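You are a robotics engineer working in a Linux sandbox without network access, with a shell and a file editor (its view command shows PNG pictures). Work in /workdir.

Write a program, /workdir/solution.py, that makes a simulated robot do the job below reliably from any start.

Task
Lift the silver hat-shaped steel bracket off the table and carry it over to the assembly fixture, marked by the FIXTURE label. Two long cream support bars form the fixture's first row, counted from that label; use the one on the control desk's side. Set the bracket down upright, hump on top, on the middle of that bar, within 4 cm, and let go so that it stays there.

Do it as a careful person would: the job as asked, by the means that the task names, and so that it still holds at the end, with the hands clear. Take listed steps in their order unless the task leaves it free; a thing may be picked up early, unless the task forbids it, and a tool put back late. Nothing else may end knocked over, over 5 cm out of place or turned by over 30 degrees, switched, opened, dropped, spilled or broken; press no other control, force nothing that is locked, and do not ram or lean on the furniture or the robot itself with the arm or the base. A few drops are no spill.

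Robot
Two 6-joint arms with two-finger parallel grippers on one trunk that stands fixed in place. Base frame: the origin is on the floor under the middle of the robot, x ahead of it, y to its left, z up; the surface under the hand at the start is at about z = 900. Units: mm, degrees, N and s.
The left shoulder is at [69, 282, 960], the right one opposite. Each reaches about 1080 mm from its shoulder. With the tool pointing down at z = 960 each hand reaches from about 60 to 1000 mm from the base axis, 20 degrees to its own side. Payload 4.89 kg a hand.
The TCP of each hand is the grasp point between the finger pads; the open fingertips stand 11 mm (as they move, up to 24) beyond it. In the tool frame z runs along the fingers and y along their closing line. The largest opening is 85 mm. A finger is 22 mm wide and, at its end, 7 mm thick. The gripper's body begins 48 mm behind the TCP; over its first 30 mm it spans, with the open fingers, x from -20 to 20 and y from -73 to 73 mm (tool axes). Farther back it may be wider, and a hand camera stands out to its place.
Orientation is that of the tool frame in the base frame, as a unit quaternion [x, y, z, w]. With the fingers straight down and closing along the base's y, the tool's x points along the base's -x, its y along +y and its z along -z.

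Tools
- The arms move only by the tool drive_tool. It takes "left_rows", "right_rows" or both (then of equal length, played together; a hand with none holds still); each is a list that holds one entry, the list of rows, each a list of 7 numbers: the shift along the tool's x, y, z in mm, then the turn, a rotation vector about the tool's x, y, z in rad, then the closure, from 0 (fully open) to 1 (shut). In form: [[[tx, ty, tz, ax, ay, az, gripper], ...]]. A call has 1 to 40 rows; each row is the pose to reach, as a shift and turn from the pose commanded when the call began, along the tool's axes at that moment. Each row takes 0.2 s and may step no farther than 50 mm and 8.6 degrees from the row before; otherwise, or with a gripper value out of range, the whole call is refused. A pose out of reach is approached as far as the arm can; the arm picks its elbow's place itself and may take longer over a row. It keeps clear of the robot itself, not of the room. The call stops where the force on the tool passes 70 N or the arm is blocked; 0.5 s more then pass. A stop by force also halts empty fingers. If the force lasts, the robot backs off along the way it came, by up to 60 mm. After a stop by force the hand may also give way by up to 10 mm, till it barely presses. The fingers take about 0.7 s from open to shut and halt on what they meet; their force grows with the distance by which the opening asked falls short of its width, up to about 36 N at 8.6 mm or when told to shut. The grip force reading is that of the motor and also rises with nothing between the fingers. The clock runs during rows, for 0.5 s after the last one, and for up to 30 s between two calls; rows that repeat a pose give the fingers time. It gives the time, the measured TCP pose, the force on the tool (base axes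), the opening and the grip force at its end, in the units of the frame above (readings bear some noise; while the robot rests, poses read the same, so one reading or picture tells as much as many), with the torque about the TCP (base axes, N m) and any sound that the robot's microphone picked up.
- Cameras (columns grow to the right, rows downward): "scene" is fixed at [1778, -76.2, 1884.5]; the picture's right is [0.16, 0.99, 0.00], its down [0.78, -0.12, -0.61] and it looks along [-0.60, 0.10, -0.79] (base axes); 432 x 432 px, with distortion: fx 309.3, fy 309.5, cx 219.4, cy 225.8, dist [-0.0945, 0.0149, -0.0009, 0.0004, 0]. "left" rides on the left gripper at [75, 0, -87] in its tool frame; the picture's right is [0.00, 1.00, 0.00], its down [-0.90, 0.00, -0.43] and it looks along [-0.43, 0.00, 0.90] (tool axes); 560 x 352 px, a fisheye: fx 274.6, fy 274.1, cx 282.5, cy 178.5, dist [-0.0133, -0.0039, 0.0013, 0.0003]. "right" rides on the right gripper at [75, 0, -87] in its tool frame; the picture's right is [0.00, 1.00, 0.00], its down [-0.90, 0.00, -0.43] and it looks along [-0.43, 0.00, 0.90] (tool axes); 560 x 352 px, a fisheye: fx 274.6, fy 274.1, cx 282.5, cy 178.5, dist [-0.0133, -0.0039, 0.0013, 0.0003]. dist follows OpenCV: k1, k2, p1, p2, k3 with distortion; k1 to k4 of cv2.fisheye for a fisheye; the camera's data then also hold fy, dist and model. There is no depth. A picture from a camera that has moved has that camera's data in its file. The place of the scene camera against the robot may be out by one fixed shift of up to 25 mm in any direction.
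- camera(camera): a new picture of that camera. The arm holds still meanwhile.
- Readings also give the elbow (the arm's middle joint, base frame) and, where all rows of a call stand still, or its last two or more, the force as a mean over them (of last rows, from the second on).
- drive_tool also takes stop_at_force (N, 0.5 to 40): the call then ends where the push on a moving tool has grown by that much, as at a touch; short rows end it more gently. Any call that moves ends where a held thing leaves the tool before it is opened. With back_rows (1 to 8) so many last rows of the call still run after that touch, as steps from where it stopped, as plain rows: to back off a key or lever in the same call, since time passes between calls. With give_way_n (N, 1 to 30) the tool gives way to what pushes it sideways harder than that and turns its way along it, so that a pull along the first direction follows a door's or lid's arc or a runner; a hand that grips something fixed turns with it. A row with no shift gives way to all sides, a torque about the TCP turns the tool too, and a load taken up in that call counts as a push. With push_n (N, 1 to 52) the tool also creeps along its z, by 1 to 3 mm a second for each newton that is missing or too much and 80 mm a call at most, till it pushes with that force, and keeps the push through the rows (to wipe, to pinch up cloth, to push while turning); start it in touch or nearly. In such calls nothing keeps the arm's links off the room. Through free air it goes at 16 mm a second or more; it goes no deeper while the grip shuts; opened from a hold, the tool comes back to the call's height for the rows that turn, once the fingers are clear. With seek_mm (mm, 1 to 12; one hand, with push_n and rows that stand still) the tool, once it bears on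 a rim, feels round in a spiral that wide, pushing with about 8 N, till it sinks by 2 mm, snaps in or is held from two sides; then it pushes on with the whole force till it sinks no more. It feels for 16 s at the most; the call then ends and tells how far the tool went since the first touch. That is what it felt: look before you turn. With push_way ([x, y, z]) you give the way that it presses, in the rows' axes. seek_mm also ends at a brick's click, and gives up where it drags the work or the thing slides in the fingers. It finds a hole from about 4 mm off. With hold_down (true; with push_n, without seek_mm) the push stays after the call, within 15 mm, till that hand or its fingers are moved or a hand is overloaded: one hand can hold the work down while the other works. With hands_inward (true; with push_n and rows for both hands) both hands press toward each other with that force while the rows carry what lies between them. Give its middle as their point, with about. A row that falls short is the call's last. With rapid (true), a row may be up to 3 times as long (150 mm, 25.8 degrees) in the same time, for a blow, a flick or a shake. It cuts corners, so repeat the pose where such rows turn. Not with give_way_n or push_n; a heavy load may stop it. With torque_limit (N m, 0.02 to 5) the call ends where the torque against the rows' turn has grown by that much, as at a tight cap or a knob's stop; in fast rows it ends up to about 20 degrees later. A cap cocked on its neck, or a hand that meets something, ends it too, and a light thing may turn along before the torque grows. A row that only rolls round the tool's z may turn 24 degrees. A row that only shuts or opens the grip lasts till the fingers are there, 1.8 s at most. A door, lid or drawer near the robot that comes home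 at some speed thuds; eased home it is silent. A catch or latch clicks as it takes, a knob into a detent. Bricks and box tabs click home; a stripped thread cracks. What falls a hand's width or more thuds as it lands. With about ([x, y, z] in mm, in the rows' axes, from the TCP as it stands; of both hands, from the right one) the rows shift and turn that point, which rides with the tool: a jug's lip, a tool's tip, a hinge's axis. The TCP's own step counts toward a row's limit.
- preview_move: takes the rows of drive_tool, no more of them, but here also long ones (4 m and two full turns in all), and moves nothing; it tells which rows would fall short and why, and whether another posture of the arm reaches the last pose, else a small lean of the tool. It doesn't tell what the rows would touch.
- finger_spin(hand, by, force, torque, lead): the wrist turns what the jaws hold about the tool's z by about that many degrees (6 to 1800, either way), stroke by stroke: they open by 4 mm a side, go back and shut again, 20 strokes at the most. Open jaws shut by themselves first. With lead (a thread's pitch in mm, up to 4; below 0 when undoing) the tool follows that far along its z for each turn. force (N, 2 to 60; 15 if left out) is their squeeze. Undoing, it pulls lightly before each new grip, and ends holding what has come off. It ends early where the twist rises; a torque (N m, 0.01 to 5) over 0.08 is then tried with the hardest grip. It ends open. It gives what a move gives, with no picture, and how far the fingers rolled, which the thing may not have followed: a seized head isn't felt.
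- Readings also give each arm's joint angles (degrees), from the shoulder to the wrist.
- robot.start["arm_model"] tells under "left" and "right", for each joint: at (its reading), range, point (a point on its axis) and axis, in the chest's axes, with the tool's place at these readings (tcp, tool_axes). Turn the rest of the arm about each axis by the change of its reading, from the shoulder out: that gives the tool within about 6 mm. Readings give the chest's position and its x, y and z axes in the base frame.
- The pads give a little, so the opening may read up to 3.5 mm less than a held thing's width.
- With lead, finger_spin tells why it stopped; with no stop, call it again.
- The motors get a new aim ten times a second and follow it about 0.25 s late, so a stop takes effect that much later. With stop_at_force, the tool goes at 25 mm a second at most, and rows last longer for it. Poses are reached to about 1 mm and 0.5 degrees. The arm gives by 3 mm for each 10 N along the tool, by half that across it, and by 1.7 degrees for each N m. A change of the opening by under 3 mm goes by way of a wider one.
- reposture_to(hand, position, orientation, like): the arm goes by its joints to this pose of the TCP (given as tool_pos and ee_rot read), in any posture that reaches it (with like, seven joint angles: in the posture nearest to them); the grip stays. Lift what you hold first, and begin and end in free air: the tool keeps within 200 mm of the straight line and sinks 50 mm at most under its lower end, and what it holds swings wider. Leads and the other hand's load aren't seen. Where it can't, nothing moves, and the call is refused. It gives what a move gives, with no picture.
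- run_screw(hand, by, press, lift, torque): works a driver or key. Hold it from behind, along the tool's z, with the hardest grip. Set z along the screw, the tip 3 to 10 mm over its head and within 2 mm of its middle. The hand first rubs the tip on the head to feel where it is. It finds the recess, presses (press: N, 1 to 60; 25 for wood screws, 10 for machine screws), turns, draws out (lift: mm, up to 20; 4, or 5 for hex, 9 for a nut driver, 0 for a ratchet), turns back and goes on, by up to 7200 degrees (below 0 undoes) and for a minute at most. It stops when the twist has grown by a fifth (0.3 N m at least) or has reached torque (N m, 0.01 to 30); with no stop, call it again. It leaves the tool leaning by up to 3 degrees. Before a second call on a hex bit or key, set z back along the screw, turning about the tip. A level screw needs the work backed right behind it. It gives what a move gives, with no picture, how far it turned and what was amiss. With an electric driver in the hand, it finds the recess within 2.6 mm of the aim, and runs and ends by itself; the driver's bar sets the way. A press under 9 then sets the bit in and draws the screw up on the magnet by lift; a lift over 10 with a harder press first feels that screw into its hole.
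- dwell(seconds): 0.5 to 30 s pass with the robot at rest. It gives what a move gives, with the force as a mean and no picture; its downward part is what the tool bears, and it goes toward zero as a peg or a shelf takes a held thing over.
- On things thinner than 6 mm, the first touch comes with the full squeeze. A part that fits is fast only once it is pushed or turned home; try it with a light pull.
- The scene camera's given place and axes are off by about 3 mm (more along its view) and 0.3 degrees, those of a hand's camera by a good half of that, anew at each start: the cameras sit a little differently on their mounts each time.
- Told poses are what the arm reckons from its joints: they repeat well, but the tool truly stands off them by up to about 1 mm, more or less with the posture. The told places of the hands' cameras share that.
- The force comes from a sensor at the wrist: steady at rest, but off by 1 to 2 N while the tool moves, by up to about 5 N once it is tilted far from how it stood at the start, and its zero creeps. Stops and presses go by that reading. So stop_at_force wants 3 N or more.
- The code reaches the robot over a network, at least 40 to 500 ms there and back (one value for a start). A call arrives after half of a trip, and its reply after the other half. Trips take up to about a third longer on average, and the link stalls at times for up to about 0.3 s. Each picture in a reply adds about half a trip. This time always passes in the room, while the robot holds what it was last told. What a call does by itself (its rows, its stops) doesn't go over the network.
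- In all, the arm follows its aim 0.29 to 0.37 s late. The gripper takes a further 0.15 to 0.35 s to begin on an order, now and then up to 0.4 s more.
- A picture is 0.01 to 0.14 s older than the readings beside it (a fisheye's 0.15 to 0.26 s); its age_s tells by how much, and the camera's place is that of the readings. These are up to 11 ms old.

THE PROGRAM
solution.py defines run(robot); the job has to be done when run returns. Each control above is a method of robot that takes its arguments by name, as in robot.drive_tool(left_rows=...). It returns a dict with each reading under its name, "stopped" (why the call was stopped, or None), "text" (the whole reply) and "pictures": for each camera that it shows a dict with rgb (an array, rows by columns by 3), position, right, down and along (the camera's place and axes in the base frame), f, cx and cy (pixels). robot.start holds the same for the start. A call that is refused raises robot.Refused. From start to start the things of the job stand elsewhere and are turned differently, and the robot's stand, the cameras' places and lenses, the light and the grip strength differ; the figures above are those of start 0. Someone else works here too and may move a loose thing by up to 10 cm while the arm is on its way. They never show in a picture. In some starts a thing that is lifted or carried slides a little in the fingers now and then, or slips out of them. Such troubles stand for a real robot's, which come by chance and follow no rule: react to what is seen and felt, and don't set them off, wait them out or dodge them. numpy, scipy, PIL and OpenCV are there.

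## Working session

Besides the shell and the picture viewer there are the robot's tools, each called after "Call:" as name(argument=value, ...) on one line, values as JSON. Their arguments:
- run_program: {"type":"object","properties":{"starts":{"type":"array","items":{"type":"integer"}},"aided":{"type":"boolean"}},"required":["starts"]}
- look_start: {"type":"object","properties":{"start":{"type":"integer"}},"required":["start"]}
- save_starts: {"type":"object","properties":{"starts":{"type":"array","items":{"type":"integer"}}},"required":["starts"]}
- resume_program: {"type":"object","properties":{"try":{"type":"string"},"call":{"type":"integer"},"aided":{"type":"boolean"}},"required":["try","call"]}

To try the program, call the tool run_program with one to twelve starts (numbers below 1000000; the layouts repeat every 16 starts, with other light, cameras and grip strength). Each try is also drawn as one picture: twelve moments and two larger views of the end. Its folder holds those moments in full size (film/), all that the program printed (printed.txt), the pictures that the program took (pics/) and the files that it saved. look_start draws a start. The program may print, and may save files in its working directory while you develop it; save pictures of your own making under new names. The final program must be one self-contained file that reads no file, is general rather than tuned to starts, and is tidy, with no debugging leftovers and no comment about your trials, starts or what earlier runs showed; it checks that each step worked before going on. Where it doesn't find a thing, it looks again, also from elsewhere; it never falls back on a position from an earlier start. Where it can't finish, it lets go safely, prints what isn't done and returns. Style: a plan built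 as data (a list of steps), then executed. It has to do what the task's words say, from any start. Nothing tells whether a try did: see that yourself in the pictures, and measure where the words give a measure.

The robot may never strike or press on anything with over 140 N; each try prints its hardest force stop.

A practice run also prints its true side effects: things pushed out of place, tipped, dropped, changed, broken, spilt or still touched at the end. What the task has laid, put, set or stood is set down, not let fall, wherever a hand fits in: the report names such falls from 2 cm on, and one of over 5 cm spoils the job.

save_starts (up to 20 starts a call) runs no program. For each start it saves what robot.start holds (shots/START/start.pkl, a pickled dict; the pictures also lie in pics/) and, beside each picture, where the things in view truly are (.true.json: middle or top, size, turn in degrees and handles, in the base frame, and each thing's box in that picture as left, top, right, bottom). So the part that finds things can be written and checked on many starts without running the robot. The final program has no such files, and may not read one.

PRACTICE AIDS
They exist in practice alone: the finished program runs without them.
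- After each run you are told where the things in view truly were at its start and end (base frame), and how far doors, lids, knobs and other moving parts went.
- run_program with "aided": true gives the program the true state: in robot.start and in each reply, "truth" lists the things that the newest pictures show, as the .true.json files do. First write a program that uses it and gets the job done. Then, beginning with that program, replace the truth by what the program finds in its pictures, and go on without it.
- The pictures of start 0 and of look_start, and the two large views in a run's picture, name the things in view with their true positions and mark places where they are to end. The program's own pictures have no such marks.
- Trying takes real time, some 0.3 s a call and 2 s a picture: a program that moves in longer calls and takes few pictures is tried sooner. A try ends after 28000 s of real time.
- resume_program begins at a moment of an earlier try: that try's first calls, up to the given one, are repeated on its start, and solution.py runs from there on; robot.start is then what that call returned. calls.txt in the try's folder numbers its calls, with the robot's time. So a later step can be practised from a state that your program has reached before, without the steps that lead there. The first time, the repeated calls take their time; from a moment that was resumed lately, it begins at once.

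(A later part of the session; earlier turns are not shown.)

Call:
run_program(starts=[17,22,20,27,25,29], aided=true)

```text
start 17: the program ran to its end; ended at 663 s after 374 calls; force stops 0; side effects: none; picture: runs/018_start17/film.png
truly, at the start (base frame, mm): silver hat bracket middle [297.0, 197.0, 911.0], turned -76.0 degrees; assembly fixture top [1070.0, 180.0, 970.0], turned -90.0 degrees; black hat bracket middle [360.0, -60.0, 911.0], turned -90.0 degrees; fixture clamp switch middle [533.0, -290.0, 988.0], turned to 0.0 degrees (shut 0.0, open 90.0); front right clamp arm middle [770.0, -182.0, 1136.0], turned to 115.0 degrees (shut 0.0, open 115.0); main switch middle [625.0, -290.0, 988.0], turned to 90.0 degrees (shut 0.0, open 90.0)
truly, at the end (base frame, mm): silver hat bracket middle [769.0, -4.0, 987.0], turned -91.0 degrees; assembly fixture top [1070.0, 180.0, 970.0], turned -90.0 degrees; black hat bracket middle [360.0, -60.0, 911.0], turned -90.0 degrees; front right clamp arm middle [770.0, -182.0, 1136.0], turned to 115.0 degrees (shut 0.0, open 115.0)
truly, parts that move: fixture clamp switch turns from 0 (shut) to 90 (open) degrees: 0 at the start, 0 to 0 on the way, 0 at the end; front right clamp arm turns from 0 (shut) to 115 (open) degrees: 115 at the start, 115 to 115 on the way, 115 at the end; main switch turns from 0 (shut) to 90 (open) degrees: 90 at the start, 90 to 90 on the way, 90 at the end; gun test button slides from 0 (shut) to 4 (open) mm: -0 at the start, -0 to -0 on the way, -0 at the end; far clamp switch turns from 0 (shut) to 90 (open) degrees: 90 at the start, 90 to 90 on the way, 90 at the end; front left clamp arm turns from 0 (shut) to 115 (open) degrees: 115 at the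 start, 115 to 115 on the way, 115 at the end; emergency stop button slides from 0 (shut) to 8 (open) mm: 0 at the start, 0 to 0 on the way, 0 at the end; reset button slides from 0 (shut) to 4 (open) mm: -0 at the start, -0 to -0 on the way, -0 at the end
@ [-472  203   11] y104 t0 e1 t0
carry the bracket: test drop
@ [-144  146   11] y36 t0 e2 t0
carry the bracket: test drop
@ [-96  26  12] y98 t180 e2 t178
check that it stays on the middle of the bar
@ [-388  153   12] y90 t180 e2 t180
check that it stays on the middle of the bar
@ [-388  141   11] y90 t0 e1 t0
carry the bracket: test drop
@ [-36  97  24] y-84 t90 e3 t90
check that it stays on the middle of the bar
@ [-389  153   11] y1 t0 e2 t0
carry the bracket: test drop
@ [-57  70  24] y-24 t19 e2 t19
carry the bracket: test drop
@ [-87  64  11] y74 t0 e1 t0
carry the bracket: test drop
@ [-101  -49   12] y79 t180 e3 t180
check that it stays on the middle of the bar
@ [-388  157   12] y90 t180 e2 t180
check that it stays on the middle of the bar
@ [-387  153   11] y95 t0 e1 t0
carry the bracket: test drop
@ [-63  69  17] y72 t170 e4 t173
see that the hand has room: the bracket firs
@ [-125  135   12] y71 t180 e2 t180
check that it stays on the middle of the bar
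@ [-388  156   12] y90 t180 e2 t180
check that it stays on the middle of the bar
@ [-388  161   11] y94 t0 e2 t0
The bracket stands upright on the bar, 0 mm 
Done.

start 22: the program ran to its end; ended at 545 s after 343 calls; force stops 0; side effects: none; picture: runs/018_start22/film.png
truly, at the start (base frame, mm): silver hat bracket middle [273.0, 104.0, 911.0], turned -61.0 degrees; assembly fixture top [1020.0, 180.0, 970.0], turned -90.0 degrees; fixture clamp switch middle [483.0, -290.0, 988.0], turned to 0.0 degrees (shut 0.0, open 90.0); black hat bracket middle [384.0, -120.0, 911.0], turned -90.0 degrees; front left clamp arm middle [720.0, 542.0, 1136.0], turned to 115.0 degrees (shut 0.0, open 115.0); front right clamp arm middle [720.0, -182.0, 1136.0], turned to 115.0 degrees (shut 0.0, open 115.0); main switch middle [575.0, -290.0, 988.0], turned to 90.0 degrees (shut 0.0, open 90.0); gun test button middle [483.0, -390.0, 983.0], slid to -0.0 (shut 0.0, open 4.0); far clamp switch middle [575.0, -390.0, 988.0], turned to 90.0 degrees (shut 0.0, open 90.0)
truly, at the end (base frame, mm): silver hat bracket middle [721.0, -2.0, 987.0], turned 90.0 degrees; assembly fixture top [1020.0, 180.0, 970.0], turned -90.0 degrees; black hat bracket middle [384.0, -120.0, 911.0], turned -90.0 degrees; front right clamp arm middle [720.0, -182.0, 1136.0], turned to 115.0 degrees (shut 0.0, open 115.0)
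truly, parts that move: fixture clamp switch turns from 0 (shut) to 90 (open) degrees: 0 at the start, 0 to 0 on the way, 0 at the end; front left clamp arm turns from 0 (shut) to 115 (open) degrees: 115 at the start, 115 to 115 on the way, 115 at the end; front right clamp arm turns from 0 (shut) to 115 (open) degrees: 115 at the start, 115 to 115 on the way, 115 at the end; main switch turns from 0 (shut) to 90 (open) degrees: 90 at the start, 90 to 90 on the way, 90 at the end; gun test button slides from 0 (shut) to 4 (open) mm: -0 at the start, -0 to -0 on the way, -0 at the end; far clamp switch turns from 0 (shut) to 90 (open) degrees: 90 at the start, 90 to 90 on the way, 90 at the end; emergency stop button slides from 0 (shut) to 8 (open) mm: 0 at the start, 0 to 0 on the way, 0 at the end; reset button slides from 0 (shut) to 4 (open) mm: -0 at the start, -0 to -0 on the way, -0 at the end
@ [-447  110   11] y119 t0 e1 t0
reach for the bracket: the bracket is no lon
@ [-462  198   11] y118 t0 e1 t0
carry the bracket: test drop
@ [-68  96  11] y84 t0 e1 t0
carry the bracket: test drop
@ [-67  94  11] y88 t0 e1 t0
carry the bracket: test drop
@ [-79  96  11] y87 t0 e1 t0
carry the bracket: test drop
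@ [-52  61  24] y-86 t18 e1 t19
carry the bracket: test drop
@ [-48  58  24] y-96 t18 e1 t19
carry the bracket: stopped in row 14 (left h
@ [-349  116   11] y16 t0 e1 t0
carry the bracket: test drop
@ [-198  120   11] y157 t0 e1 t0
carry the bracket: test drop
@ [-137   84   12] y176 t180 e1 t180
carry the bracket: stopped in row 2 (left ha
@ [-136   83   12] y174 t180 e2 t180
check that it stays on the middle of the bar
@ [-379  112   12] y90 t180 e2 t180
carry the bracket: stopped in row 13 (left h
@ [-389   94   12] y130 t180 e2 t180
carry the bracket: the bracket is not held a
@ [-385  130   12] y96 t180 e2 t180
set the bracket down: stopped in row 2 (left
@ [-379  116   11] y92 t0 e1 t0
The bracket stands upright on the bar, 3 mm 
Done.

start 20: the program ran to its end; ended at 619 s after 436 calls; force stops 0; side effects: none; picture: runs/018_start20/film.png
truly, at the start (base frame, mm): silver hat bracket middle [225.0, 8.0, 911.0], turned -108.0 degrees; assembly fixture top [1020.0, 130.0, 970.0], turned -90.0 degrees; front right clamp arm middle [720.0, -233.0, 1136.0], turned to 115.0 degrees (shut 0.0, open 115.0); fixture clamp switch middle [483.0, -340.0, 988.0], turned to 0.0 degrees (shut 0.0, open 90.0); main switch middle [575.0, -340.0, 988.0], turned to 90.0 degrees (shut 0.0, open 90.0); black hat bracket middle [310.0, -243.0, 911.0], turned -90.0 degrees; front left clamp arm middle [720.0, 492.0, 1136.0], turned to 115.0 degrees (shut 0.0, open 115.0); gun test button middle [483.0, -440.0, 983.0], slid to -0.0 (shut 0.0, open 4.0); far clamp switch middle [575.0, -440.0, 988.0], turned to 90.0 degrees (shut 0.0, open 90.0)
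truly, at the end (base frame, mm): silver hat bracket middle [719.0, -53.0, 987.0], turned -90.0 degrees; assembly fixture top [1020.0, 130.0, 970.0], turned -90.0 degrees; front right clamp arm middle [720.0, -233.0, 1136.0], turned to 115.0 degrees (shut 0.0, open 115.0); black hat bracket middle [310.0, -243.0, 911.0], turned -90.0 degrees
truly, parts that move: front right clamp arm turns from 0 (shut) to 115 (open) degrees: 115 at the start, 115 to 115 on the way, 115 at the end; fixture clamp switch turns from 0 (shut) to 90 (open) degrees: 0 at the start, 0 to 0 on the way, 0 at the end; main switch turns from 0 (shut) to 90 (open) degrees: 90 at the start, 90 to 90 on the way, 90 at the end; front left clamp arm turns from 0 (shut) to 115 (open) degrees: 115 at the start, 115 to 115 on the way, 115 at the end; gun test button slides from 0 (shut) to 4 (open) mm: -0 at the start, -0 to -0 on the way, -0 at the end; far clamp switch turns from 0 (shut) to 90 (open) degrees: 90 at the start, 90 to 90 on the way, 90 at the end; emergency stop button slides from 0 (shut) to 8 (open) mm: 0 at the start, 0 to 0 on the way, 0 at the end; middle right clamp arm turns from 0 (shut) to 115 (open) degrees: 115 at the start, 115 to 115 on the way, 115 at the end
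@ [-495   63   11] y72 t0 e1 t0
carry the bracket: test drop
@ [-80  77  12] y128 t180 e2 t177
check that it stays on the middle of the bar
@ [-381  116   12] y90 t180 e1 t180
set the bracket down: stopped in row 7 (left
@ [-381  139   11] y90 t0 e1 t0
carry the bracket: test drop
@ [-60  76  23] y-91 t15 e1 t16
carry the bracket: test drop
@ [-33  86  27] y-80 t7 e1 t7
check that it stays on the middle of the bar
@ [-381  108   11] y-0 t0 e0 t0
carry the bracket: test drop
@ [-309  117   11] y165 t0 e1 t0
carry the bracket: test drop
@ [-84  81  12] y38 t180 e2 t180
check that it stays on the middle of the bar
@ [-381  122   12] y90 t180 e1 t180
check that it stays on the middle of the bar
@ [-381  105   11] y91 t0 e1 t0
carry the bracket: test drop
@ [-99  26  12] y107 t180 e1 t177
carry the bracket: stopped in row 15 (left h
@ [-97  64  13] y-32 t175 e0 t174
carry the bracket: stopped in row 12 (left h
@ [-204  133   12] y118 t180 e2 t180
check that it stays on the middle of the bar
@ [-381  115   12] y90 t180 e1 t180
carry the bracket: stopped in row 5 (left ha
@ [-383  115   12] y85 t180 e2 t180
check that it stays on the middle of the bar
@ [-380  114   11] y92 t0 e1 t0
carry the bracket: test drop
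@ [-76  92  11] y72 t0 e1 t0
The bracket stands upright on the bar, 2 mm 
Done.

start 27: the program ran to its end; ended at 513 s after 286 calls; force stops 0; side effects: none; picture: runs/018_start27/film.png
truly, at the start (base frame, mm): silver hat bracket middle [355.0, -81.0, 911.0], turned 161.0 degrees; assembly fixture top [1020.0, 130.0, 970.0], turned -90.0 degrees; front right clamp arm middle [720.0, -233.0, 1136.0], turned to 115.0 degrees (shut 0.0, open 115.0); fixture clamp switch middle [483.0, -340.0, 988.0], turned to 0.0 degrees (shut 0.0, open 90.0); main switch middle [575.0, -340.0, 988.0], turned to 90.0 degrees (shut 0.0, open 90.0); gun test button middle [483.0, -440.0, 983.0], slid to -0.0 (shut 0.0, open 4.0); far clamp switch middle [575.0, -440.0, 988.0], turned to 90.0 degrees (shut 0.0, open 90.0); emergency stop button middle [575.0, -540.0, 1001.0], slid to 0.0 (shut 0.0, open 8.0); reset button middle [483.0, -540.0, 983.0], slid to -0.0 (shut 0.0, open 4.0); air valve lever middle [530.0, -641.0, 1069.0], turned to 90.0 degrees (shut 0.0, open 90.0); black hat bracket middle [232.0, -170.0, 911.0], turned -90.0 degrees; front left clamp arm middle [720.0, 492.0, 1136.0], turned to 115.0 degrees (shut 0.0, open 115.0)
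truly, at the end (base frame, mm): silver hat bracket middle [719.0, -56.0, 987.0], turned 90.0 degrees; assembly fixture top [1020.0, 130.0, 970.0], turned -90.0 degrees; front right clamp arm middle [720.0, -233.0, 1136.0], turned to 115.0 degrees (shut 0.0, open 115.0); black hat bracket middle [232.0, -170.0, 911.0], turned -90.0 degrees
truly, parts that move: front right clamp arm turns from 0 (shut) to 115 (open) degrees: 115 at the start, 115 to 115 on the way, 115 at the end; fixture clamp switch turns from 0 (shut) to 90 (open) degrees: 0 at the start, 0 to 0 on the way, 0 at the end; main switch turns from 0 (shut) to 90 (open) degrees: 90 at the start, 90 to 90 on the way, 90 at the end; gun test button slides from 0 (shut) to 4 (open) mm: -0 at the start, -0 to -0 on the way, -0 at the end; far clamp switch turns from 0 (shut) to 90 (open) degrees: 90 at the start, 90 to 90 on the way, 90 at the end; emergency stop button slides from 0 (shut) to 8 (open) mm: 0 at the start, 0 to 0 on the way, 0 at the end; reset button slides from 0 (shut) to 4 (open) mm: -0 at the start, -0 to -0 on the way, -0 at the end; air valve lever turns from 0 (shut) to 90 (open) degrees: 90 at the start, 90 to 90 on the way, 90 at the end
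@ [-366  -25   11] y161 t0 e2 t0
carry the bracket: test drop
@ [-367  -28   11] y163 t0 e2 t0
carry the bracket: test drop
@ [-124  126   11] y117 t0 e1 t0
carry the bracket: test drop
@ [-75 102  11] y102 t0 e2 t0
carry the bracket: test drop
@ [-8 20 81] y-85 t4 e5 t4
carry the bracket: test drop
@ [-4 25 80] y-82 t4 e5 t4
carry the bracket: test drop
@ [-4 30 80] y-83 t4 e5 t4
carry the bracket: test drop
@ [-3 30 80] y-84 t4 e5 t4
carry the bracket: the left hand fell short 
@ [-309   81   12] y75 t180 e4 t180
check that it stays on the middle of the bar
@ [-379  113   11] y95 t0 e2 t0
carry the bracket: stopped in row 7 (left ha
@ [-311  111   11] y98 t0 e2 t0
carry the bracket: stopped in row 9 (left ha
@ [-205  111   11] y97 t0 e2 t0
The bracket stands upright on the bar, 2 mm 
Done.

start 25: the program ran to its end; ended at 818 s after 593 calls; force stops 0; side effects: none; picture: runs/018_start25/film.png
truly, at the start (base frame, mm): silver hat bracket middle [205.0, -54.0, 911.0], turned -138.0 degrees; assembly fixture top [1020.0, 130.0, 970.0], turned -90.0 degrees; fixture clamp switch middle [483.0, -340.0, 988.0], turned to 0.0 degrees (shut 0.0, open 90.0); main switch middle [575.0, -340.0, 988.0], turned to 90.0 degrees (shut 0.0, open 90.0); front right clamp arm middle [720.0, -232.0, 1136.0], turned to 115.0 degrees (shut 0.0, open 115.0); gun test button middle [483.0, -440.0, 983.0], slid to -0.0 (shut 0.0, open 4.0); far clamp switch middle [575.0, -440.0, 988.0], turned to 90.0 degrees (shut 0.0, open 90.0); reset button middle [483.0, -540.0, 983.0], slid to -0.0 (shut 0.0, open 4.0); emergency stop button middle [575.0, -540.0, 1001.0], slid to 0.0 (shut 0.0, open 8.0); black hat bracket middle [310.0, -304.0, 911.0],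 turned -90.0 degrees; air valve lever middle [530.0, -641.0, 1069.0], turned to 90.0 degrees (shut 0.0, open 90.0); front left clamp arm middle [720.0, 492.0, 1136.0], turned to 115.0 degrees (shut 0.0, open 115.0)
truly, at the end (base frame, mm): silver hat bracket middle [721.0, -56.0, 987.0], turned 90.0 degrees; assembly fixture top [1020.0, 130.0, 970.0], turned -90.0 degrees; front right clamp arm middle [720.0, -232.0, 1136.0], turned to 115.0 degrees (shut 0.0, open 115.0)
truly, parts that move: fixture clamp switch turns from 0 (shut) to 90 (open) degrees: 0 at the start, 0 to 0 on the way, 0 at the end; main switch turns from 0 (shut) to 90 (open) degrees: 90 at the start, 90 to 90 on the way, 90 at the end; front right clamp arm turns from 0 (shut) to 115 (open) degrees: 115 at the start, 115 to 115 on the way, 115 at the end; gun test button slides from 0 (shut) to 4 (open) mm: -0 at the start, -0 to -0 on the way, -0 at the end; far clamp switch turns from 0 (shut) to 90 (open) degrees: 90 at the start, 90 to 90 on the way, 90 at the end; reset button slides from 0 (shut) to 4 (open) mm: -0 at the start, -0 to -0 on the way, -0 at the end; emergency stop button slides from 0 (shut) to 8 (open) mm: 0 at the start, 0 to 0 on the way, 0 at the end; air valve lever turns from 0 (shut) to 90 (open) degrees: 90 at the start, 90 to 90 on the way, 90 at the end
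@ [-516    1   11] y42 t0 e1 t0
carry the bracket: test drop
@ [-414   52   11] y21 t0 e1 t0
carry the bracket: test drop
@ [-380   67   11] y27 t0 e0 t0
reach for the bracket: the bracket is no lon
@ [-331  106   11] y26 t0 e2 t0
carry the bracket: test drop
@ [-74  76  12] y65 t180 e3 t177
check that it stays on the middle of the bar
@ [-378  117   12] y90 t180 e3 t173
check that it stays on the middle of the bar
@ [-379  124   11] y89 t0 e1 t0
carry the bracket: test drop
@ [-65  79  11] y44 t0 e1 t0
carry the bracket: stopped in row 11 (left h
@ [-262  130   11] y15 t0 e1 t0
carry the bracket: test drop
@ [-77  75  12] y55 t180 e2 t180
check that it stays on the middle of the bar
@ [-379  120   12] y90 t180 e2 t180
carry the bracket: stopped in row 21 (left h
@ [-351   96   12] y6 t180 e2 t180
lift the bracket: stopped in row 1 (left han
@ [-353  105   12] y4 t180 e2 t180
check that it stays on the middle of the bar
@ [-379  119   12] y90 t180 e2 t180
check that it stays on the middle of the bar
@ [-379  122   11] y92 t0 e1 t0
carry the bracket: test drop
@ [-281  111   11] y88 t0 e0 t0
carry the bracket: test drop
@ [-87  74  12] y88 t180 e1 t177
check that it stays on the middle of the bar
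@ [-378  118   12] y89 t180 e2 t180
lift the bracket: the bracket is not held as
@ [-378  117   12] y90 t180 e2 t180
carry the bracket: stopped in row 21 (left h
@ [-358  124   12] y30 t180 e2 t180
check that it stays on the middle of the bar
@ [-377  120   12] y89 t180 e3 t180
carry the bracket: stopped in row 3 (left ha
@ [-378  115   12] y89 t180 e2 t180
carry the bracket: stopped in row 29 (left h
@ [-380   90   11] y71 t0 e2 t0
carry the bracket: stopped in row 8 (left ha
@ [-302  107   11] y75 t0 e1 t0
carry the bracket: stopped in row 8 (left ha
@ [-220  113   11] y76 t0 e2 t0
lift the bracket: the bracket is not held as
@ [-205  109   11] y75 t0 e2 t0
The bracket stands upright on the bar, 0 mm 
Done.

start 29: the program ran to its end; ended at 845 s after 566 calls; force stops 0; side effects: none; picture: runs/018_start29/film.png
truly, at the start (base frame, mm): silver hat bracket middle [263.0, 1.0, 911.0], turned -96.0 degrees; assembly fixture top [1020.0, 130.0, 970.0], turned -90.0 degrees; fixture clamp switch middle [483.0, -340.0, 988.0], turned to 0.0 degrees (shut 0.0, open 90.0); main switch middle [575.0, -340.0, 988.0], turned to 90.0 degrees (shut 0.0, open 90.0); front right clamp arm middle [720.0, -233.0, 1136.0], turned to 115.0 degrees (shut 0.0, open 115.0); gun test button middle [483.0, -440.0, 983.0], slid to -0.0 (shut 0.0, open 4.0); far clamp switch middle [575.0, -440.0, 988.0], turned to 90.0 degrees (shut 0.0, open 90.0); emergency stop button middle [575.0, -540.0, 1001.0], slid to 0.0 (shut 0.0, open 8.0); reset button middle [483.0, -540.0, 983.0], slid to -0.0 (shut 0.0, open 4.0); black hat bracket middle [310.0, -127.0, 911.0], turned -90.0 degrees; front left clamp arm middle [720.0, 492.0, 1136.0], turned to 115.0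 degrees (shut 0.0, open 115.0); air valve lever middle [530.0, -641.0, 1069.0], turned to 90.0 degrees (shut 0.0, open 90.0)
truly, at the end (base frame, mm): silver hat bracket middle [720.0, -55.0, 987.0], turned 91.0 degrees; assembly fixture top [1020.0, 130.0, 970.0], turned -90.0 degrees; black hat bracket middle [310.0, -127.0, 911.0], turned -90.0 degrees; front right clamp arm middle [720.0, -233.0, 1136.0], turned to 115.0 degrees (shut 0.0, open 115.0)
truly, parts that move: fixture clamp switch turns from 0 (shut) to 90 (open) degrees: 0 at the start, 0 to 0 on the way, 0 at the end; main switch turns from 0 (shut) to 90 (open) degrees: 90 at the start, 90 to 90 on the way, 90 at the end; front right clamp arm turns from 0 (shut) to 115 (open) degrees: 115 at the start, 115 to 115 on the way, 115 at the end; gun test button slides from 0 (shut) to 4 (open) mm: -0 at the start, -0 to -0 on the way, -0 at the end; far clamp switch turns from 0 (shut) to 90 (open) degrees: 90 at the start, 90 to 90 on the way, 90 at the end; emergency stop button slides from 0 (shut) to 8 (open) mm: 0 at the start, 0 to 0 on the way, 0 at the end; reset button slides from 0 (shut) to 4 (open) mm: -0 at the start, -0 to -0 on the way, -0 at the end; front left clamp arm turns from 0 (shut) to 115 (open) degrees: 115 at the start, 115 to 115 on the way, 115 at the end
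@ [-458   57   11] y84 t0 e1 t0
carry the bracket: test drop
@ [-116  143   12] y34 t180 e4 t180
check that it stays on the middle of the bar
@ [-390  139   12] y89 t180 e2 t180
check that it stays on the middle of the bar
@ [-393  134   11] y86 t0 e2 t0
carry the bracket: test drop
@ [-102   -5   13] y62 t92 e10 t90
see that the hand has room: the bracket firs
@ [-94 -19   8] y49 t171 e7 t173
reach for the bracket: the bracket is no lon
@ [-95 -22   9] y49 t173 e5 t173
check that it stays on the middle of the bar
@ [-392  140   12] y90 t180 e2 t180
check that it stays on the middle of the bar
@ [-392  123   11] y90 t0 e2 t0
carry the bracket: test drop
@ [-48  96  11] y102 t0 e3 t0
check that it stays on the middle of the bar
@ [-392  142   11] y-0 t0 e1 t0
carry the bracket: test drop
@ [-58  92  11] y132 t0 e1 t0
carry the bracket: test drop
@ [-301  174   40] y171 t50 e310 t180
reach for the bracket: the bracket is no lon
@ [-303  179   44] y174 t51 e312 t180
reach for the bracket: the bracket is no lon
@ [  4 220  12] y132 t180 e3 t180
see that the hand has room: the bracket firs
@ [-86 198  12] y132 t180 e3 t180
check that it stays on the middle of the bar
@ [-392  135   12] y91 t180 e2 t180
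check that it stays on the middle of the bar
@ [-392  122   11] y90 t0 e2 t0
carry the bracket: test drop
@ [-175  108   24] y91 t90 e4 t90
check that it stays on the middle of the bar
@ [-391  142   11] y-0 t0 e2 t0
carry the bracket: test drop
@ [-70 106  11] y116 t0 e1 t0
The bracket stands upright on the bar, 1 mm 
Done.
```

```bash
cd /workdir && grep -B9 -A7 "fell short" runs/018_start27/full.txt | cut -c1-220; echo; grep -B7 -A3 "@ \[-301  174" runs/018_start29/full.txt | cut -c1-200; grep -B4 "@ \[-102   -5" runs/018_start29/full.txt | cut -c1-200; grep -h follow runs/018*/full.txt | awk '{print $NF}' | cut -d/ -f1 | sort -n | head -22 | tr '\n' ' '
```

```text
   pic 54 B [716.0, -26.0, 985.0] 96.0 4
   follow [715.3 -26.3 982.9] shift [0.5 0.5 3. ] 0.55/0.65
== reach for the bracket -> None cpu 0.4
move True [-0.  0. 15.] [ 0.  0. -1.] (44.0, 66.0, np.float64(1.394564847188354)) [719. -55. 998.] [-0.   -0.08 -1.  ]
346.3 grip the bra n3 [714.4, -25.9, 994.5] gap 43.5 F [0.4, -0.8, 0.4] J [23, 42, 0, 55, 97, 86, -61]   B [714.0, -26.0, 985.0] 96.0 4
== grip the bracket -> None cpu 0.0
347.5 lift the bra n1 [714.6, -25.6, 1013.7] gap 43.5 F [0.3, -0.8, -1.0] J [23, 42, 0, 52, 95, 86, -61]   B [715.0, -26.0, 1004.0] 96.0 4
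== lift the bracket -> None cpu 0.0
349.8 carry the br n3 [723.0, -54.2, 1025.3] gap 12.8 F [7.0, 1.9, 24.2] J [25, 44, 0, 47, 95, 87, -65]   B [732.0, -52.0, 989.0] 90.0 30
== carry the bracket -> the left hand fell short of its goal cpu 0.0
351.2 free hand dwell [723.1, -54.2, 1025.1] gap 12.8 F [7.7, 1.9, 23.8] J [25, 44, 0, 48, 95, 87, -65]   B [732.0, -52.0, 989.0] 90.0 30
354.8 free hand n13 [335.1, 63.9, 990.0] gap 0.0 F [0.2, -0.7, 0.3] J [33, -6, 0, 120, 116, 86, -57]   B [411.0, 27.0, 911.0] 75.0 180
355.8 free hand n18g [335.4, 64.0, 990.3] gap 0.0 F [0.0, -1.0, 0.3] J [33, -6, 0, 120, 116, 86, -57] stopped in row 1 (left hand): the held thing left the tool; the comman  B [411.0, 27.0, 911.0] 75.0 180
== free hand -> stopped in row 1 (left hand): the held thing left the tool; the commanded pose is now the measured one cpu 0.0
357.2 free hand dwell [335.4, 64.0, 990.3] gap 0.0 F [0.2, 0.0, 0.1] J [33, -6, 0, 120, 116, 86, -57]   B [411.0, 27.0, 911.0] 75.0 180
358.6 free hand n2 [334.6, 67.8, 1034.6] gap 0.0 F [0.2, -0.4, -0.4] J [32, -9, 0, 115, 109, 86, -58]   B [411.0, 27.0, 911.0] 75.0 180
== free hand -> None cpu 0.0

   pic 87 B [725.0, 163.0, 911.0] 132.0 180
503.4 find the sil n10 [286.5, 138.1, 1120.2] gap 85.1 F [-1.0, -0.5, -0.1] J [29, -22, 0, 111, 89, 90, -76]   B [725.0, 163.0, 911.0] 132.0 180
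   pic 88 B [725.0, 163.0, 911.0] 132.0 180
   seen [ 310 -105  912] t180 0.44/0.29 | [179 264 924] t90 0.35/1.00 | [179  87 924] t90 0.24/0.79 | [445  98 911] t0 0.17/0.98
   seen [ 310 -105  912] t180 0.44/0.29 | [179 264 924] t90 0.35/1.00 | [179  87 924] t90 0.24/0.79 | [445  98 911] t0 0.17/0.98
   seen [ 310 -105  912] t180 0.44/0.29 | [419 119 940] t50 0.38/1.07 | [179 264 924] t90 0.35/1.00 | [360 248 954] t56 0.24/0.80
== find the silver bracket -> None cpu 36.6
@ [-301  174   40] y171 t50 e310 t180
== see that the hand has room -> None cpu 0.2
512.2 reach for th n10 [436.0, 128.5, 1045.3] gap 66.5 F [-0.1, -0.1, -0.1] J [18, -2, 0, 106, 100, 84, -165]   B [725.0, 163.0, 911.0] 132.0 180
   pic 89 B [725.0, 163.0, 911.0] 132.0 180
   seen [619 -60 913] t92 0.43/0.64 | [ 762 -130  912] t180 0.26/1.29 | [750 -89 911] t0 0.25/1.00 | [654 -64 950] t109 0.21/0.89
   seen [619 -60 913] t92 0.43/0.64 | [ 762 -130  912] t180 0.26/1.29 | [750 -89 911] t0 0.25/1.00 | [654 -64 950] t109 0.21/0.89
   seen [619 -60 913] t92 0.43/0.64 | [ 762 -130  912] t180 0.26/1.29 | [750 -89 911] t0 0.25/1.00 | [654 -64 950] t109 0.21/0.89
== find the silver bracket -> None cpu 36.4
@ [-102   -5   13] y62 t92 e10 t90
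0.03 0.05 0.05 0.09 0.22 0.35 0.36 0.40 0.42 0.43 0.44 0.44 0.44 0.44 0.45 0.45 0.45 0.46 0.47 0.47 0.48 0.49 
```

```bash
cd /workdir && wc -l src/*.py && cat build.py ed.py && cat src/a_vision.py src/b_shapes.py
```

```text
  225 src/a_vision.py
  111 src/b_shapes.py
  108 src/c_find.py
  124 src/d_room.py
  116 src/e_arm.py
   93 src/f_moves.py
  329 src/g_job.py
 1106 total
import glob,sys
s=''.join(open(f).read() for f in sorted(glob.glob('/workdir/src/*.py')))
if len(sys.argv)>1: s+=open('/workdir/harness.py').read().replace('@OPTS@',sys.argv[1])
open('/workdir/solution.py','w').write(s)
def sub(f,a,b):
    f='/workdir/src/'+[n for n in __import__('os').listdir('/workdir/src') if n.startswith(f)][0]
    s=open(f).read(); assert s.count(a)==1,(f,a,s.count(a)); open(f,'w').write(s.replace(a,b))
from collections import Counter, namedtuple
from itertools import combinations, product

import cv2
import numpy as np
from numpy.lib.stride_tricks import sliding_window_view
from scipy import ndimage
from scipy.spatial.transform import Rotation, Slerp

TABLE = 900.0
OPEN = 85.0
HOVER = 95.0
CARRY_MARGIN = 20.0
LAST_STRETCH = 12.0
UP = np.array([0.0, 0.0, 1.0])


# ---------------------------------------------------------------- frames

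def turn(axis, degrees):
    return Rotation.from_euler(axis, degrees, degrees=True).as_matrix()


def angle_between(a, b):
    return np.degrees(np.arccos(np.clip(a @ b, -1.0, 1.0)))


class Pose(namedtuple("Pose", "p R")):
    """A place and an orientation."""

    def __matmul__(self, other):
        return Pose(self.p + self.R @ other.p, self.R @ other.R)

    def inverse(self):
        return Pose(-self.R.T @ self.p, self.R.T)

    def of(self, points):
        return self.p + np.asarray(points, float) @ self.R.T

    def moved(self, shift):
        return Pose(self.p + shift, self.R)

    def back(self, distance):
        """Drawn back along its own z."""
        return self.moved(-distance * self.R[:, 2])

    @property
    def yaw(self):
        return np.degrees(np.arctan2(self.R[1, 0], self.R[0, 0]))


def heading(orientation):
    """The tool's turn about the vertical, within the range that the wrist covers."""
    return (np.degrees(np.arctan2(-orientation[0, 1], orientation[1, 1])) + 215.0) % 360.0 - 215.0


def blend(start, goal, shares):
    """Orientations on the way from start to goal, turning the way that keeps the wrist in its range."""
    twist = heading(goal) - heading(start)
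    tilt = Rotation.from_matrix(turn("z", -twist) @ goal @ start.T).as_rotvec()
    return turn("z", twist * shares) @ Rotation.from_rotvec(np.outer(shares, tilt)).as_matrix() @ start


def swing(a, b):
    """The angle between two orientations."""
    return np.degrees(Rotation.from_matrix(a.T @ b).magnitude())


def pose_at(place, orientation=np.eye(3)):
    return Pose(np.array(place, float), orientation)


def tool_down(place, yaw=0.0, lean=0.0):
    """The tool pointing down; at yaw 0 its camera is on the robot's side, and lean raises its gaze."""
    return pose_at(place, turn("z", yaw) @ turn("y", 180.0 - lean))


def fingertip(gap):
    """How far the fingertips stand beyond the TCP."""
    return np.interp(gap, [0.0, 44.0, 66.0, 85.0], [24.5, 22.5, 18.0, 11.0])


# ---------------------------------------------------------------- pictures

def edge_field(rgb, blur):
    """Edge direction as a doubled angle: near 1 long on any crisp edge of light or tint, near 0 on shading and grain."""
    rgb = np.sqrt(rgb + 10.0)
    light = cv2.GaussianBlur(rgb.mean(axis=2), (0, 0), blur) * (10.0 * blur)
    tint = cv2.GaussianBlur(rgb[..., 1] - rgb[..., 0], (0, 0), 1.4 * blur) * (30.0 * blur)
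    xx = yy = xy = 0.0
    for channel in (light, tint):
        gx, gy = (cv2.Sobel(channel, cv2.CV_32F, *d, scale=0.125) for d in ((1, 0), (0, 1)))
        xx, yy, xy = xx + gx * gx, yy + gy * gy, xy + gx * gy
    around = cv2.GaussianBlur(xx + yy, (0, 0), 4.0 * blur)
    field = 1.9 * np.dstack([xx - yy, 2.0 * xy]) / (xx + yy + 2.0 * around + 1.0)[..., None]
    return field - cv2.GaussianBlur(field, (0, 0), 10.0 * blur)


def gripper_outline(gap):
    """Convex parts of the gripper that its own camera sees, as corner points in the tool frame."""
    tip, inner = fingertip(gap) + 1.0, gap / 2.0 - 1.0
    finger = ((inner, tip), (inner + 10, tip), (inner, tip - 42), (inner + 18, tip - 30))
    knuckle = ((inner, tip - 36), (inner + 30, tip - 36), (74, -62), (15, -65))
    palm = [(x, y, -60) for x in (-5, 30) for y in (-45, 0, 45)]
    return [palm] + [[(x, side * y, z) for x in (-14, 14) for y, z in part] for part in (finger, knuckle) for side in (-1, 1)]


class View:
    """A hand camera's picture, with the gripper's own outline masked."""

    def __init__(self, picture, tool, gap):
        self.picture, self.tool = picture, tool
        self.eye = np.array(picture["position"], float)
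        self.axes = np.array([picture[k] for k in ("right", "down", "along")], float)
        self.rgb = picture["rgb"].astype(np.float32)
        rows, columns = np.indices(self.rgb.shape[:2])
        valid = (np.hypot(columns - picture["cx"], rows - picture["cy"]) < picture["f"]).astype(np.uint8)
        valid[:3] = valid[-3:] = valid[:, :3] = valid[:, -3:] = 0
        for part in gripper_outline(gap):
            cv2.fillConvexPoly(valid, cv2.convexHull(self.project(tool.of(part)).astype(np.int32)), 0)
        self.valid = valid.astype(np.float32)
        self.fields = {}

    def project(self, points):
        x, y, z = np.moveaxis(((points - self.eye) @ self.axes.T).astype(np.float32), -1, 0)
        off_axis = np.maximum(np.hypot(x, y), 1e-6)
        angle = np.arctan2(off_axis, z)
        scale = angle * np.polyval(np.float32([*self.picture["dist"][3::-1], 1.0]), angle * angle) / off_axis
        return np.stack([self.picture["cx"] + self.picture["f"] * x * scale,
                         self.picture["cy"] + self.picture["fy"] * y * scale], axis=-1).astype(np.float32)

    def scale_at(self, place):
        """Pixels per millimetre."""
        return self.picture["f"] / np.linalg.norm(place - self.eye)

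    def edges(self, place, width):
        """The edge field and the mask, for edges about width mm wide at this place."""
        blur = min(2.0, max(1.0, round(2.0 * width * self.scale_at(place)) / 2.0))
        if blur not in self.fields:
            self.fields[blur] = np.dstack([edge_field(self.rgb, blur) * self.valid[..., None], self.valid])
        return self.fields[blur]

    def colours(self, points):
        """The colours at those of the points that the picture shows."""
        pixels = self.project(points)[None]
        return sample(self.rgb, pixels)[0][sample(self.valid, pixels)[0] > 0.99]

    def plan_view(self, grid, z):
        """The picture and its mask as they would lie on the level plane at height z."""
        pixels = self.project(grid.points(z))
        blur = max(0.3, 0.4 * grid.step * self.scale_at(np.append(grid.middle, z)))
        valid = cv2.erode(sample(self.valid, pixels), np.ones((5, 5))) > 0.99
        return sample(cv2.GaussianBlur(self.rgb, (0, 0), blur), pixels), valid


def sample(image, pixels):
    return cv2.remap(image, pixels, None, cv2.INTER_LINEAR)


class Grid:
    """A level raster; rows run along x and columns along y."""

    def __init__(self, middle, reach, step=2.5):
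        self.middle, self.reach, self.step = np.array(middle[:2], float), np.broadcast_to(reach, 2), step
        self.xs, self.ys = (m + np.arange(-r, r + step / 2, step) for m, r in zip(self.middle, self.reach))
        self.shape = (len(self.xs), len(self.ys))

    def points(self, z):
        x, y = np.meshgrid(self.xs, self.ys, indexing="ij")
        return np.dstack([x, y, np.full_like(x, z)])

    def place(self, index, z):
        return np.array([self.xs[index[0]], self.ys[index[1]], z])

    def peaks(self, score, apart, count):
        """Indices of the highest local maxima."""
        top = np.argwhere((score == ndimage.maximum_filter(score, int(apart / self.step) | 1)) & (score > 0))
        return [tuple(i) for i in top[np.argsort(-score[tuple(top.T)])[:count]]]


class Search:
    """The edges that several pictures show on level planes over a grid, less those that the bare pictures show too."""

    MARGIN, LAYER, DIRECTIONS = 60.0, 4.0, 8

    def __init__(self, views, grid, allowed=True, bare=()):
        self.views, self.grid, self.allowed, self.bare = views, grid, allowed, bare
        self.wide = Grid(grid.middle, grid.reach + round(self.MARGIN / grid.step) * grid.step, grid.step)
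        self.layers = {}

    def strength(self, views, z):
        """For each direction, the strength of the edges on the plane at height z."""
        plans = [view.plan_view(self.wide, z) for view in views]
        total = sum(edge_field(rgb, 0.8) * valid[..., None] for rgb, valid in plans)
        total /= np.sqrt(np.maximum(sum(valid for _, valid in plans), 1) * len(plans))[..., None]
        doubled = np.arange(self.DIRECTIONS) * 2.0 * np.pi / self.DIRECTIONS
        return np.tensordot(np.float32([np.cos(doubled), -np.sin(doubled)]), total, (0, 2))

    def layer(self, number):
        """On one plane and for each direction: the edge strength under the grid, shifted by any number of cells."""
        if number not in self.layers:
            z = TABLE + 1.0 + number * self.LAYER
            strength = self.strength(self.views, z)
            if self.bare:
                strength -= np.maximum(self.strength(self.bare, z), 0.0)
            self.layers[number] = sliding_window_view(strength, self.grid.shape, axis=(1, 2))
        return self.layers[number]

    def guesses(self, outline, rests, count):
        """The best few poses, from sliding the outline over the grid in each of the resting poses."""
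        best, winner = np.zeros(self.grid.shape, np.float32), np.zeros(self.grid.shape, int)
        for number, rest in enumerate(rests):
            ways = outline.ways @ rest.R.T
            level = np.abs(ways[:, 2]) < 0.75
            points = rest.of(outline.points[level])
            layers = np.rint((points[:, 2] - TABLE - 1.0) / self.LAYER)
            directions = np.rint(np.arctan2(ways[level, 1], ways[level, 0]) * self.DIRECTIONS / np.pi) % self.DIRECTIONS
            cells = np.rint(points[:, :2] / self.grid.step) + round(self.MARGIN / self.grid.step)
            score = np.zeros_like(best)
            for layer, direction, row, column in np.column_stack([layers, directions, cells]).astype(int).tolist():
                score += self.layer(layer)[direction, row, column]
            score /= np.sqrt(len(points))
            winner[score > best] = number
            best = np.maximum(best, score)
        return [rests[winner[index]].moved(self.grid.place(index, 0.0)) for index in self.grid.peaks(best * self.allowed, 16.0, count)]


# ---------------------------------------------------------------- outlines

class Outline:
    """Points along the straight edges of a shape, each with its edge's direction."""

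    def __init__(self, edges):
        points, ways = [], []
        for a, b in np.array(edges, float):
            length = np.linalg.norm(b - a)
            count = round(length / 4.0)
            points += [a + (b - a) * (i + 0.5) / count for i in range(count)]
            ways += [(b - a) / length] * count
        self.points, self.ways = np.array(points), np.array(ways)

    def seen_from(self, eye):
        return np.ones(len(self.points), bool)

    def support(self, views, places, turns, width=1.0):
        """For poses near each other: how well the pictures bear out both the long and the cross edges (1 at best)."""
        agreed, weight = np.zeros((len(places), 2)), np.zeros(2)
        for view in views:
            seen = self.seen_from(turns[0].T @ (view.eye - places[0]))
            points = places[:, None] + self.points[seen] @ turns.transpose(0, 2, 1)
            pixels = view.project(points)
            du, dv = np.moveaxis(view.project(points + self.ways[seen] @ turns.transpose(0, 2, 1)) - pixels, -1, 0)
            cos2, sin2, valid = np.moveaxis(sample(view.edges(places[0], width), pixels), -1, 0)
            lengthwise = np.abs(self.ways[seen, 0]) > 0.9
            shares = np.column_stack([lengthwise, ~lengthwise]) * np.hypot(du[0], dv[0])[:, None] / view.scale_at(places[0])
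            agreed += ((cos2 * (dv * dv - du * du) - sin2 * 2.0 * du * dv) / (du * du + dv * dv + 1e-9)) @ shares
            weight += valid[0] @ shares
        weakest = (agreed / np.maximum(weight, 12.0)).min(axis=1)
        return (agreed.sum(axis=1) / max(weight.sum(), 0.55 * len(self.points)) + weakest) / 2.0

    def fit(self, views, pose, spread):
        """Climb to the best pose nearby; spread is the search width along x, y, z (mm) and about them (degrees)."""
        spread = np.array(spread, float)
        scatter = np.random.default_rng(0)
        for shrink, width in ((1, 2), (1, 2), (0.7, 2), (0.5, 1), (0.4, 1), (0.3, 1), (0.2, 1), (0.1, 1)):
            steps = scatter.normal(size=(30 * np.count_nonzero(spread), 6)) * spread * shrink
            steps[0] = 0.0
            places = pose.p + steps[:, :3]
            turns = Rotation.from_rotvec(steps[:, 3:], degrees=True).as_matrix() @ pose.R
            best = np.argmax(self.support(views, places, turns, width))
            pose = Pose(places[best], turns[best])
        return pose, self.agreement(views, pose)

    def agreement(self, views, pose):
        """The support of the two pictures that show the pose best, each allowed its camera's small error."""
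        nudges = np.array([(across, down) for across in range(-2, 3) for down in range(-2, 3)], float)
        turns = np.repeat(pose.R[None], len(nudges), axis=0)
        shown = np.array([len(view.colours(pose.of(self.points))) / len(self.points) for view in views])
        scores = shown * [self.support([view], pose.p + nudges @ view.axes[:2], turns).max() for view in views]
        best = np.argsort(scores)[-2:]
        return scores[best].sum() / np.sqrt(len(best) * shown[best].sum() + 1e-9)


class Hat(Outline):
    """The bracket: x along it, y across it, z toward the hump's top, origin in the middle of its box."""

    LENGTH, WIDTH, HEIGHT = 90.0, 44.0, 22.0
    PROFILE = np.array([(-45, -8.8), (-26.3, -8.8), (-20.8, 10.3), (20.8, 10.3), (26.3, -8.8), (45, -8.8)])

    def __init__(self):
        rims = [[(x, y, z) for x, z in self.PROFILE] for y in (-self.WIDTH / 2.0, self.WIDTH / 2.0)]
        super().__init__([pair for rim in rims for pair in zip(rim, rim[1:])] + list(zip(*rims)))
        self.corners = np.concatenate(rims)
        self.faces = np.array([np.insert(a + (b - a) * share, 1, y) for a, b in zip(self.PROFILE, self.PROFILE[1:])
                               for share in (0.25, 0.75) for y in (-16, -10, 10, 16)])

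    def hidden(self, points, eye):
        """Which points the sheet itself hides from the eye."""
        rays = eye - points
        hidden = np.zeros(len(points), bool)
        for a, b in zip(self.PROFILE, self.PROFILE[1:]):
            normal = np.array([a[1] - b[1], b[0] - a[0]])
            share = (a - points[:, ::2]) @ normal / (rays[:, ::2] @ normal + 1e-9)
            hits = points + share[:, None] * rays
            along = (hits[:, ::2] - a) @ (b - a) / ((b - a) @ (b - a))
            hidden |= ((share * np.linalg.norm(rays, axis=1) > 2.0) & (np.abs(hits[:, 1]) < self.WIDTH / 2.0)
                       & (along > 0.0) & (along < 1.0))
        return hidden

    def seen_from(self, eye):
        return ~self.hidden(self.points, eye)

    def overlap(self, a, b):
        """Whether two brackets at these poses would claim the same space."""
        inside = np.abs((a.inverse() @ b).of(self.faces)) < (self.LENGTH / 2.0, self.WIDTH / 2.0, self.WIDTH / 2.0)
        return inside.all(axis=1).any()

    def resting(self, orientation, place=(0.0, 0.0, 0.0)):
        """The pose in which its lowest corner lies level with the place."""
        return Pose(place + (2.0 - (self.corners @ orientation.T)[:, 2].min()) * UP, orientation)


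def rectangle(length, width):
    corners = [(x * length / 2.0, y * width / 2.0, 0.0) for x, y in ((-1, -1), (1, -1), (1, 1), (-1, 1))]
    return Outline(list(zip(corners, corners[1:] + corners[:1])))


HAT = Hat()
BAR_TOP = rectangle(112.0, 29.0)
BAR_HEIGHT, BAR_SLOPE = 76.0, 4.5
SEATED = HAT.resting(np.eye(3))
# The ways to lie flat (upright, upside down, on a side), and all other orientations, grouped by their tilt.
FLAT = [turn("z", np.arange(0.0, span, 5.0)) @ turn("x", roll) for roll, span in ((0, 180), (180, 180), (90, 360))]
TUMBLED = np.array_split(np.array(sorted(Rotation.random(6000, 0).as_matrix(), key=lambda R: R[2, 2])), 4)
LEVEL_SPREAD = (2.5, 2.5, 1.0, 0.0, 0.0, 2.5)
FREE_SPREAD = (2.5, 2.5, 2.5, 4.0, 4.0, 4.0)
```

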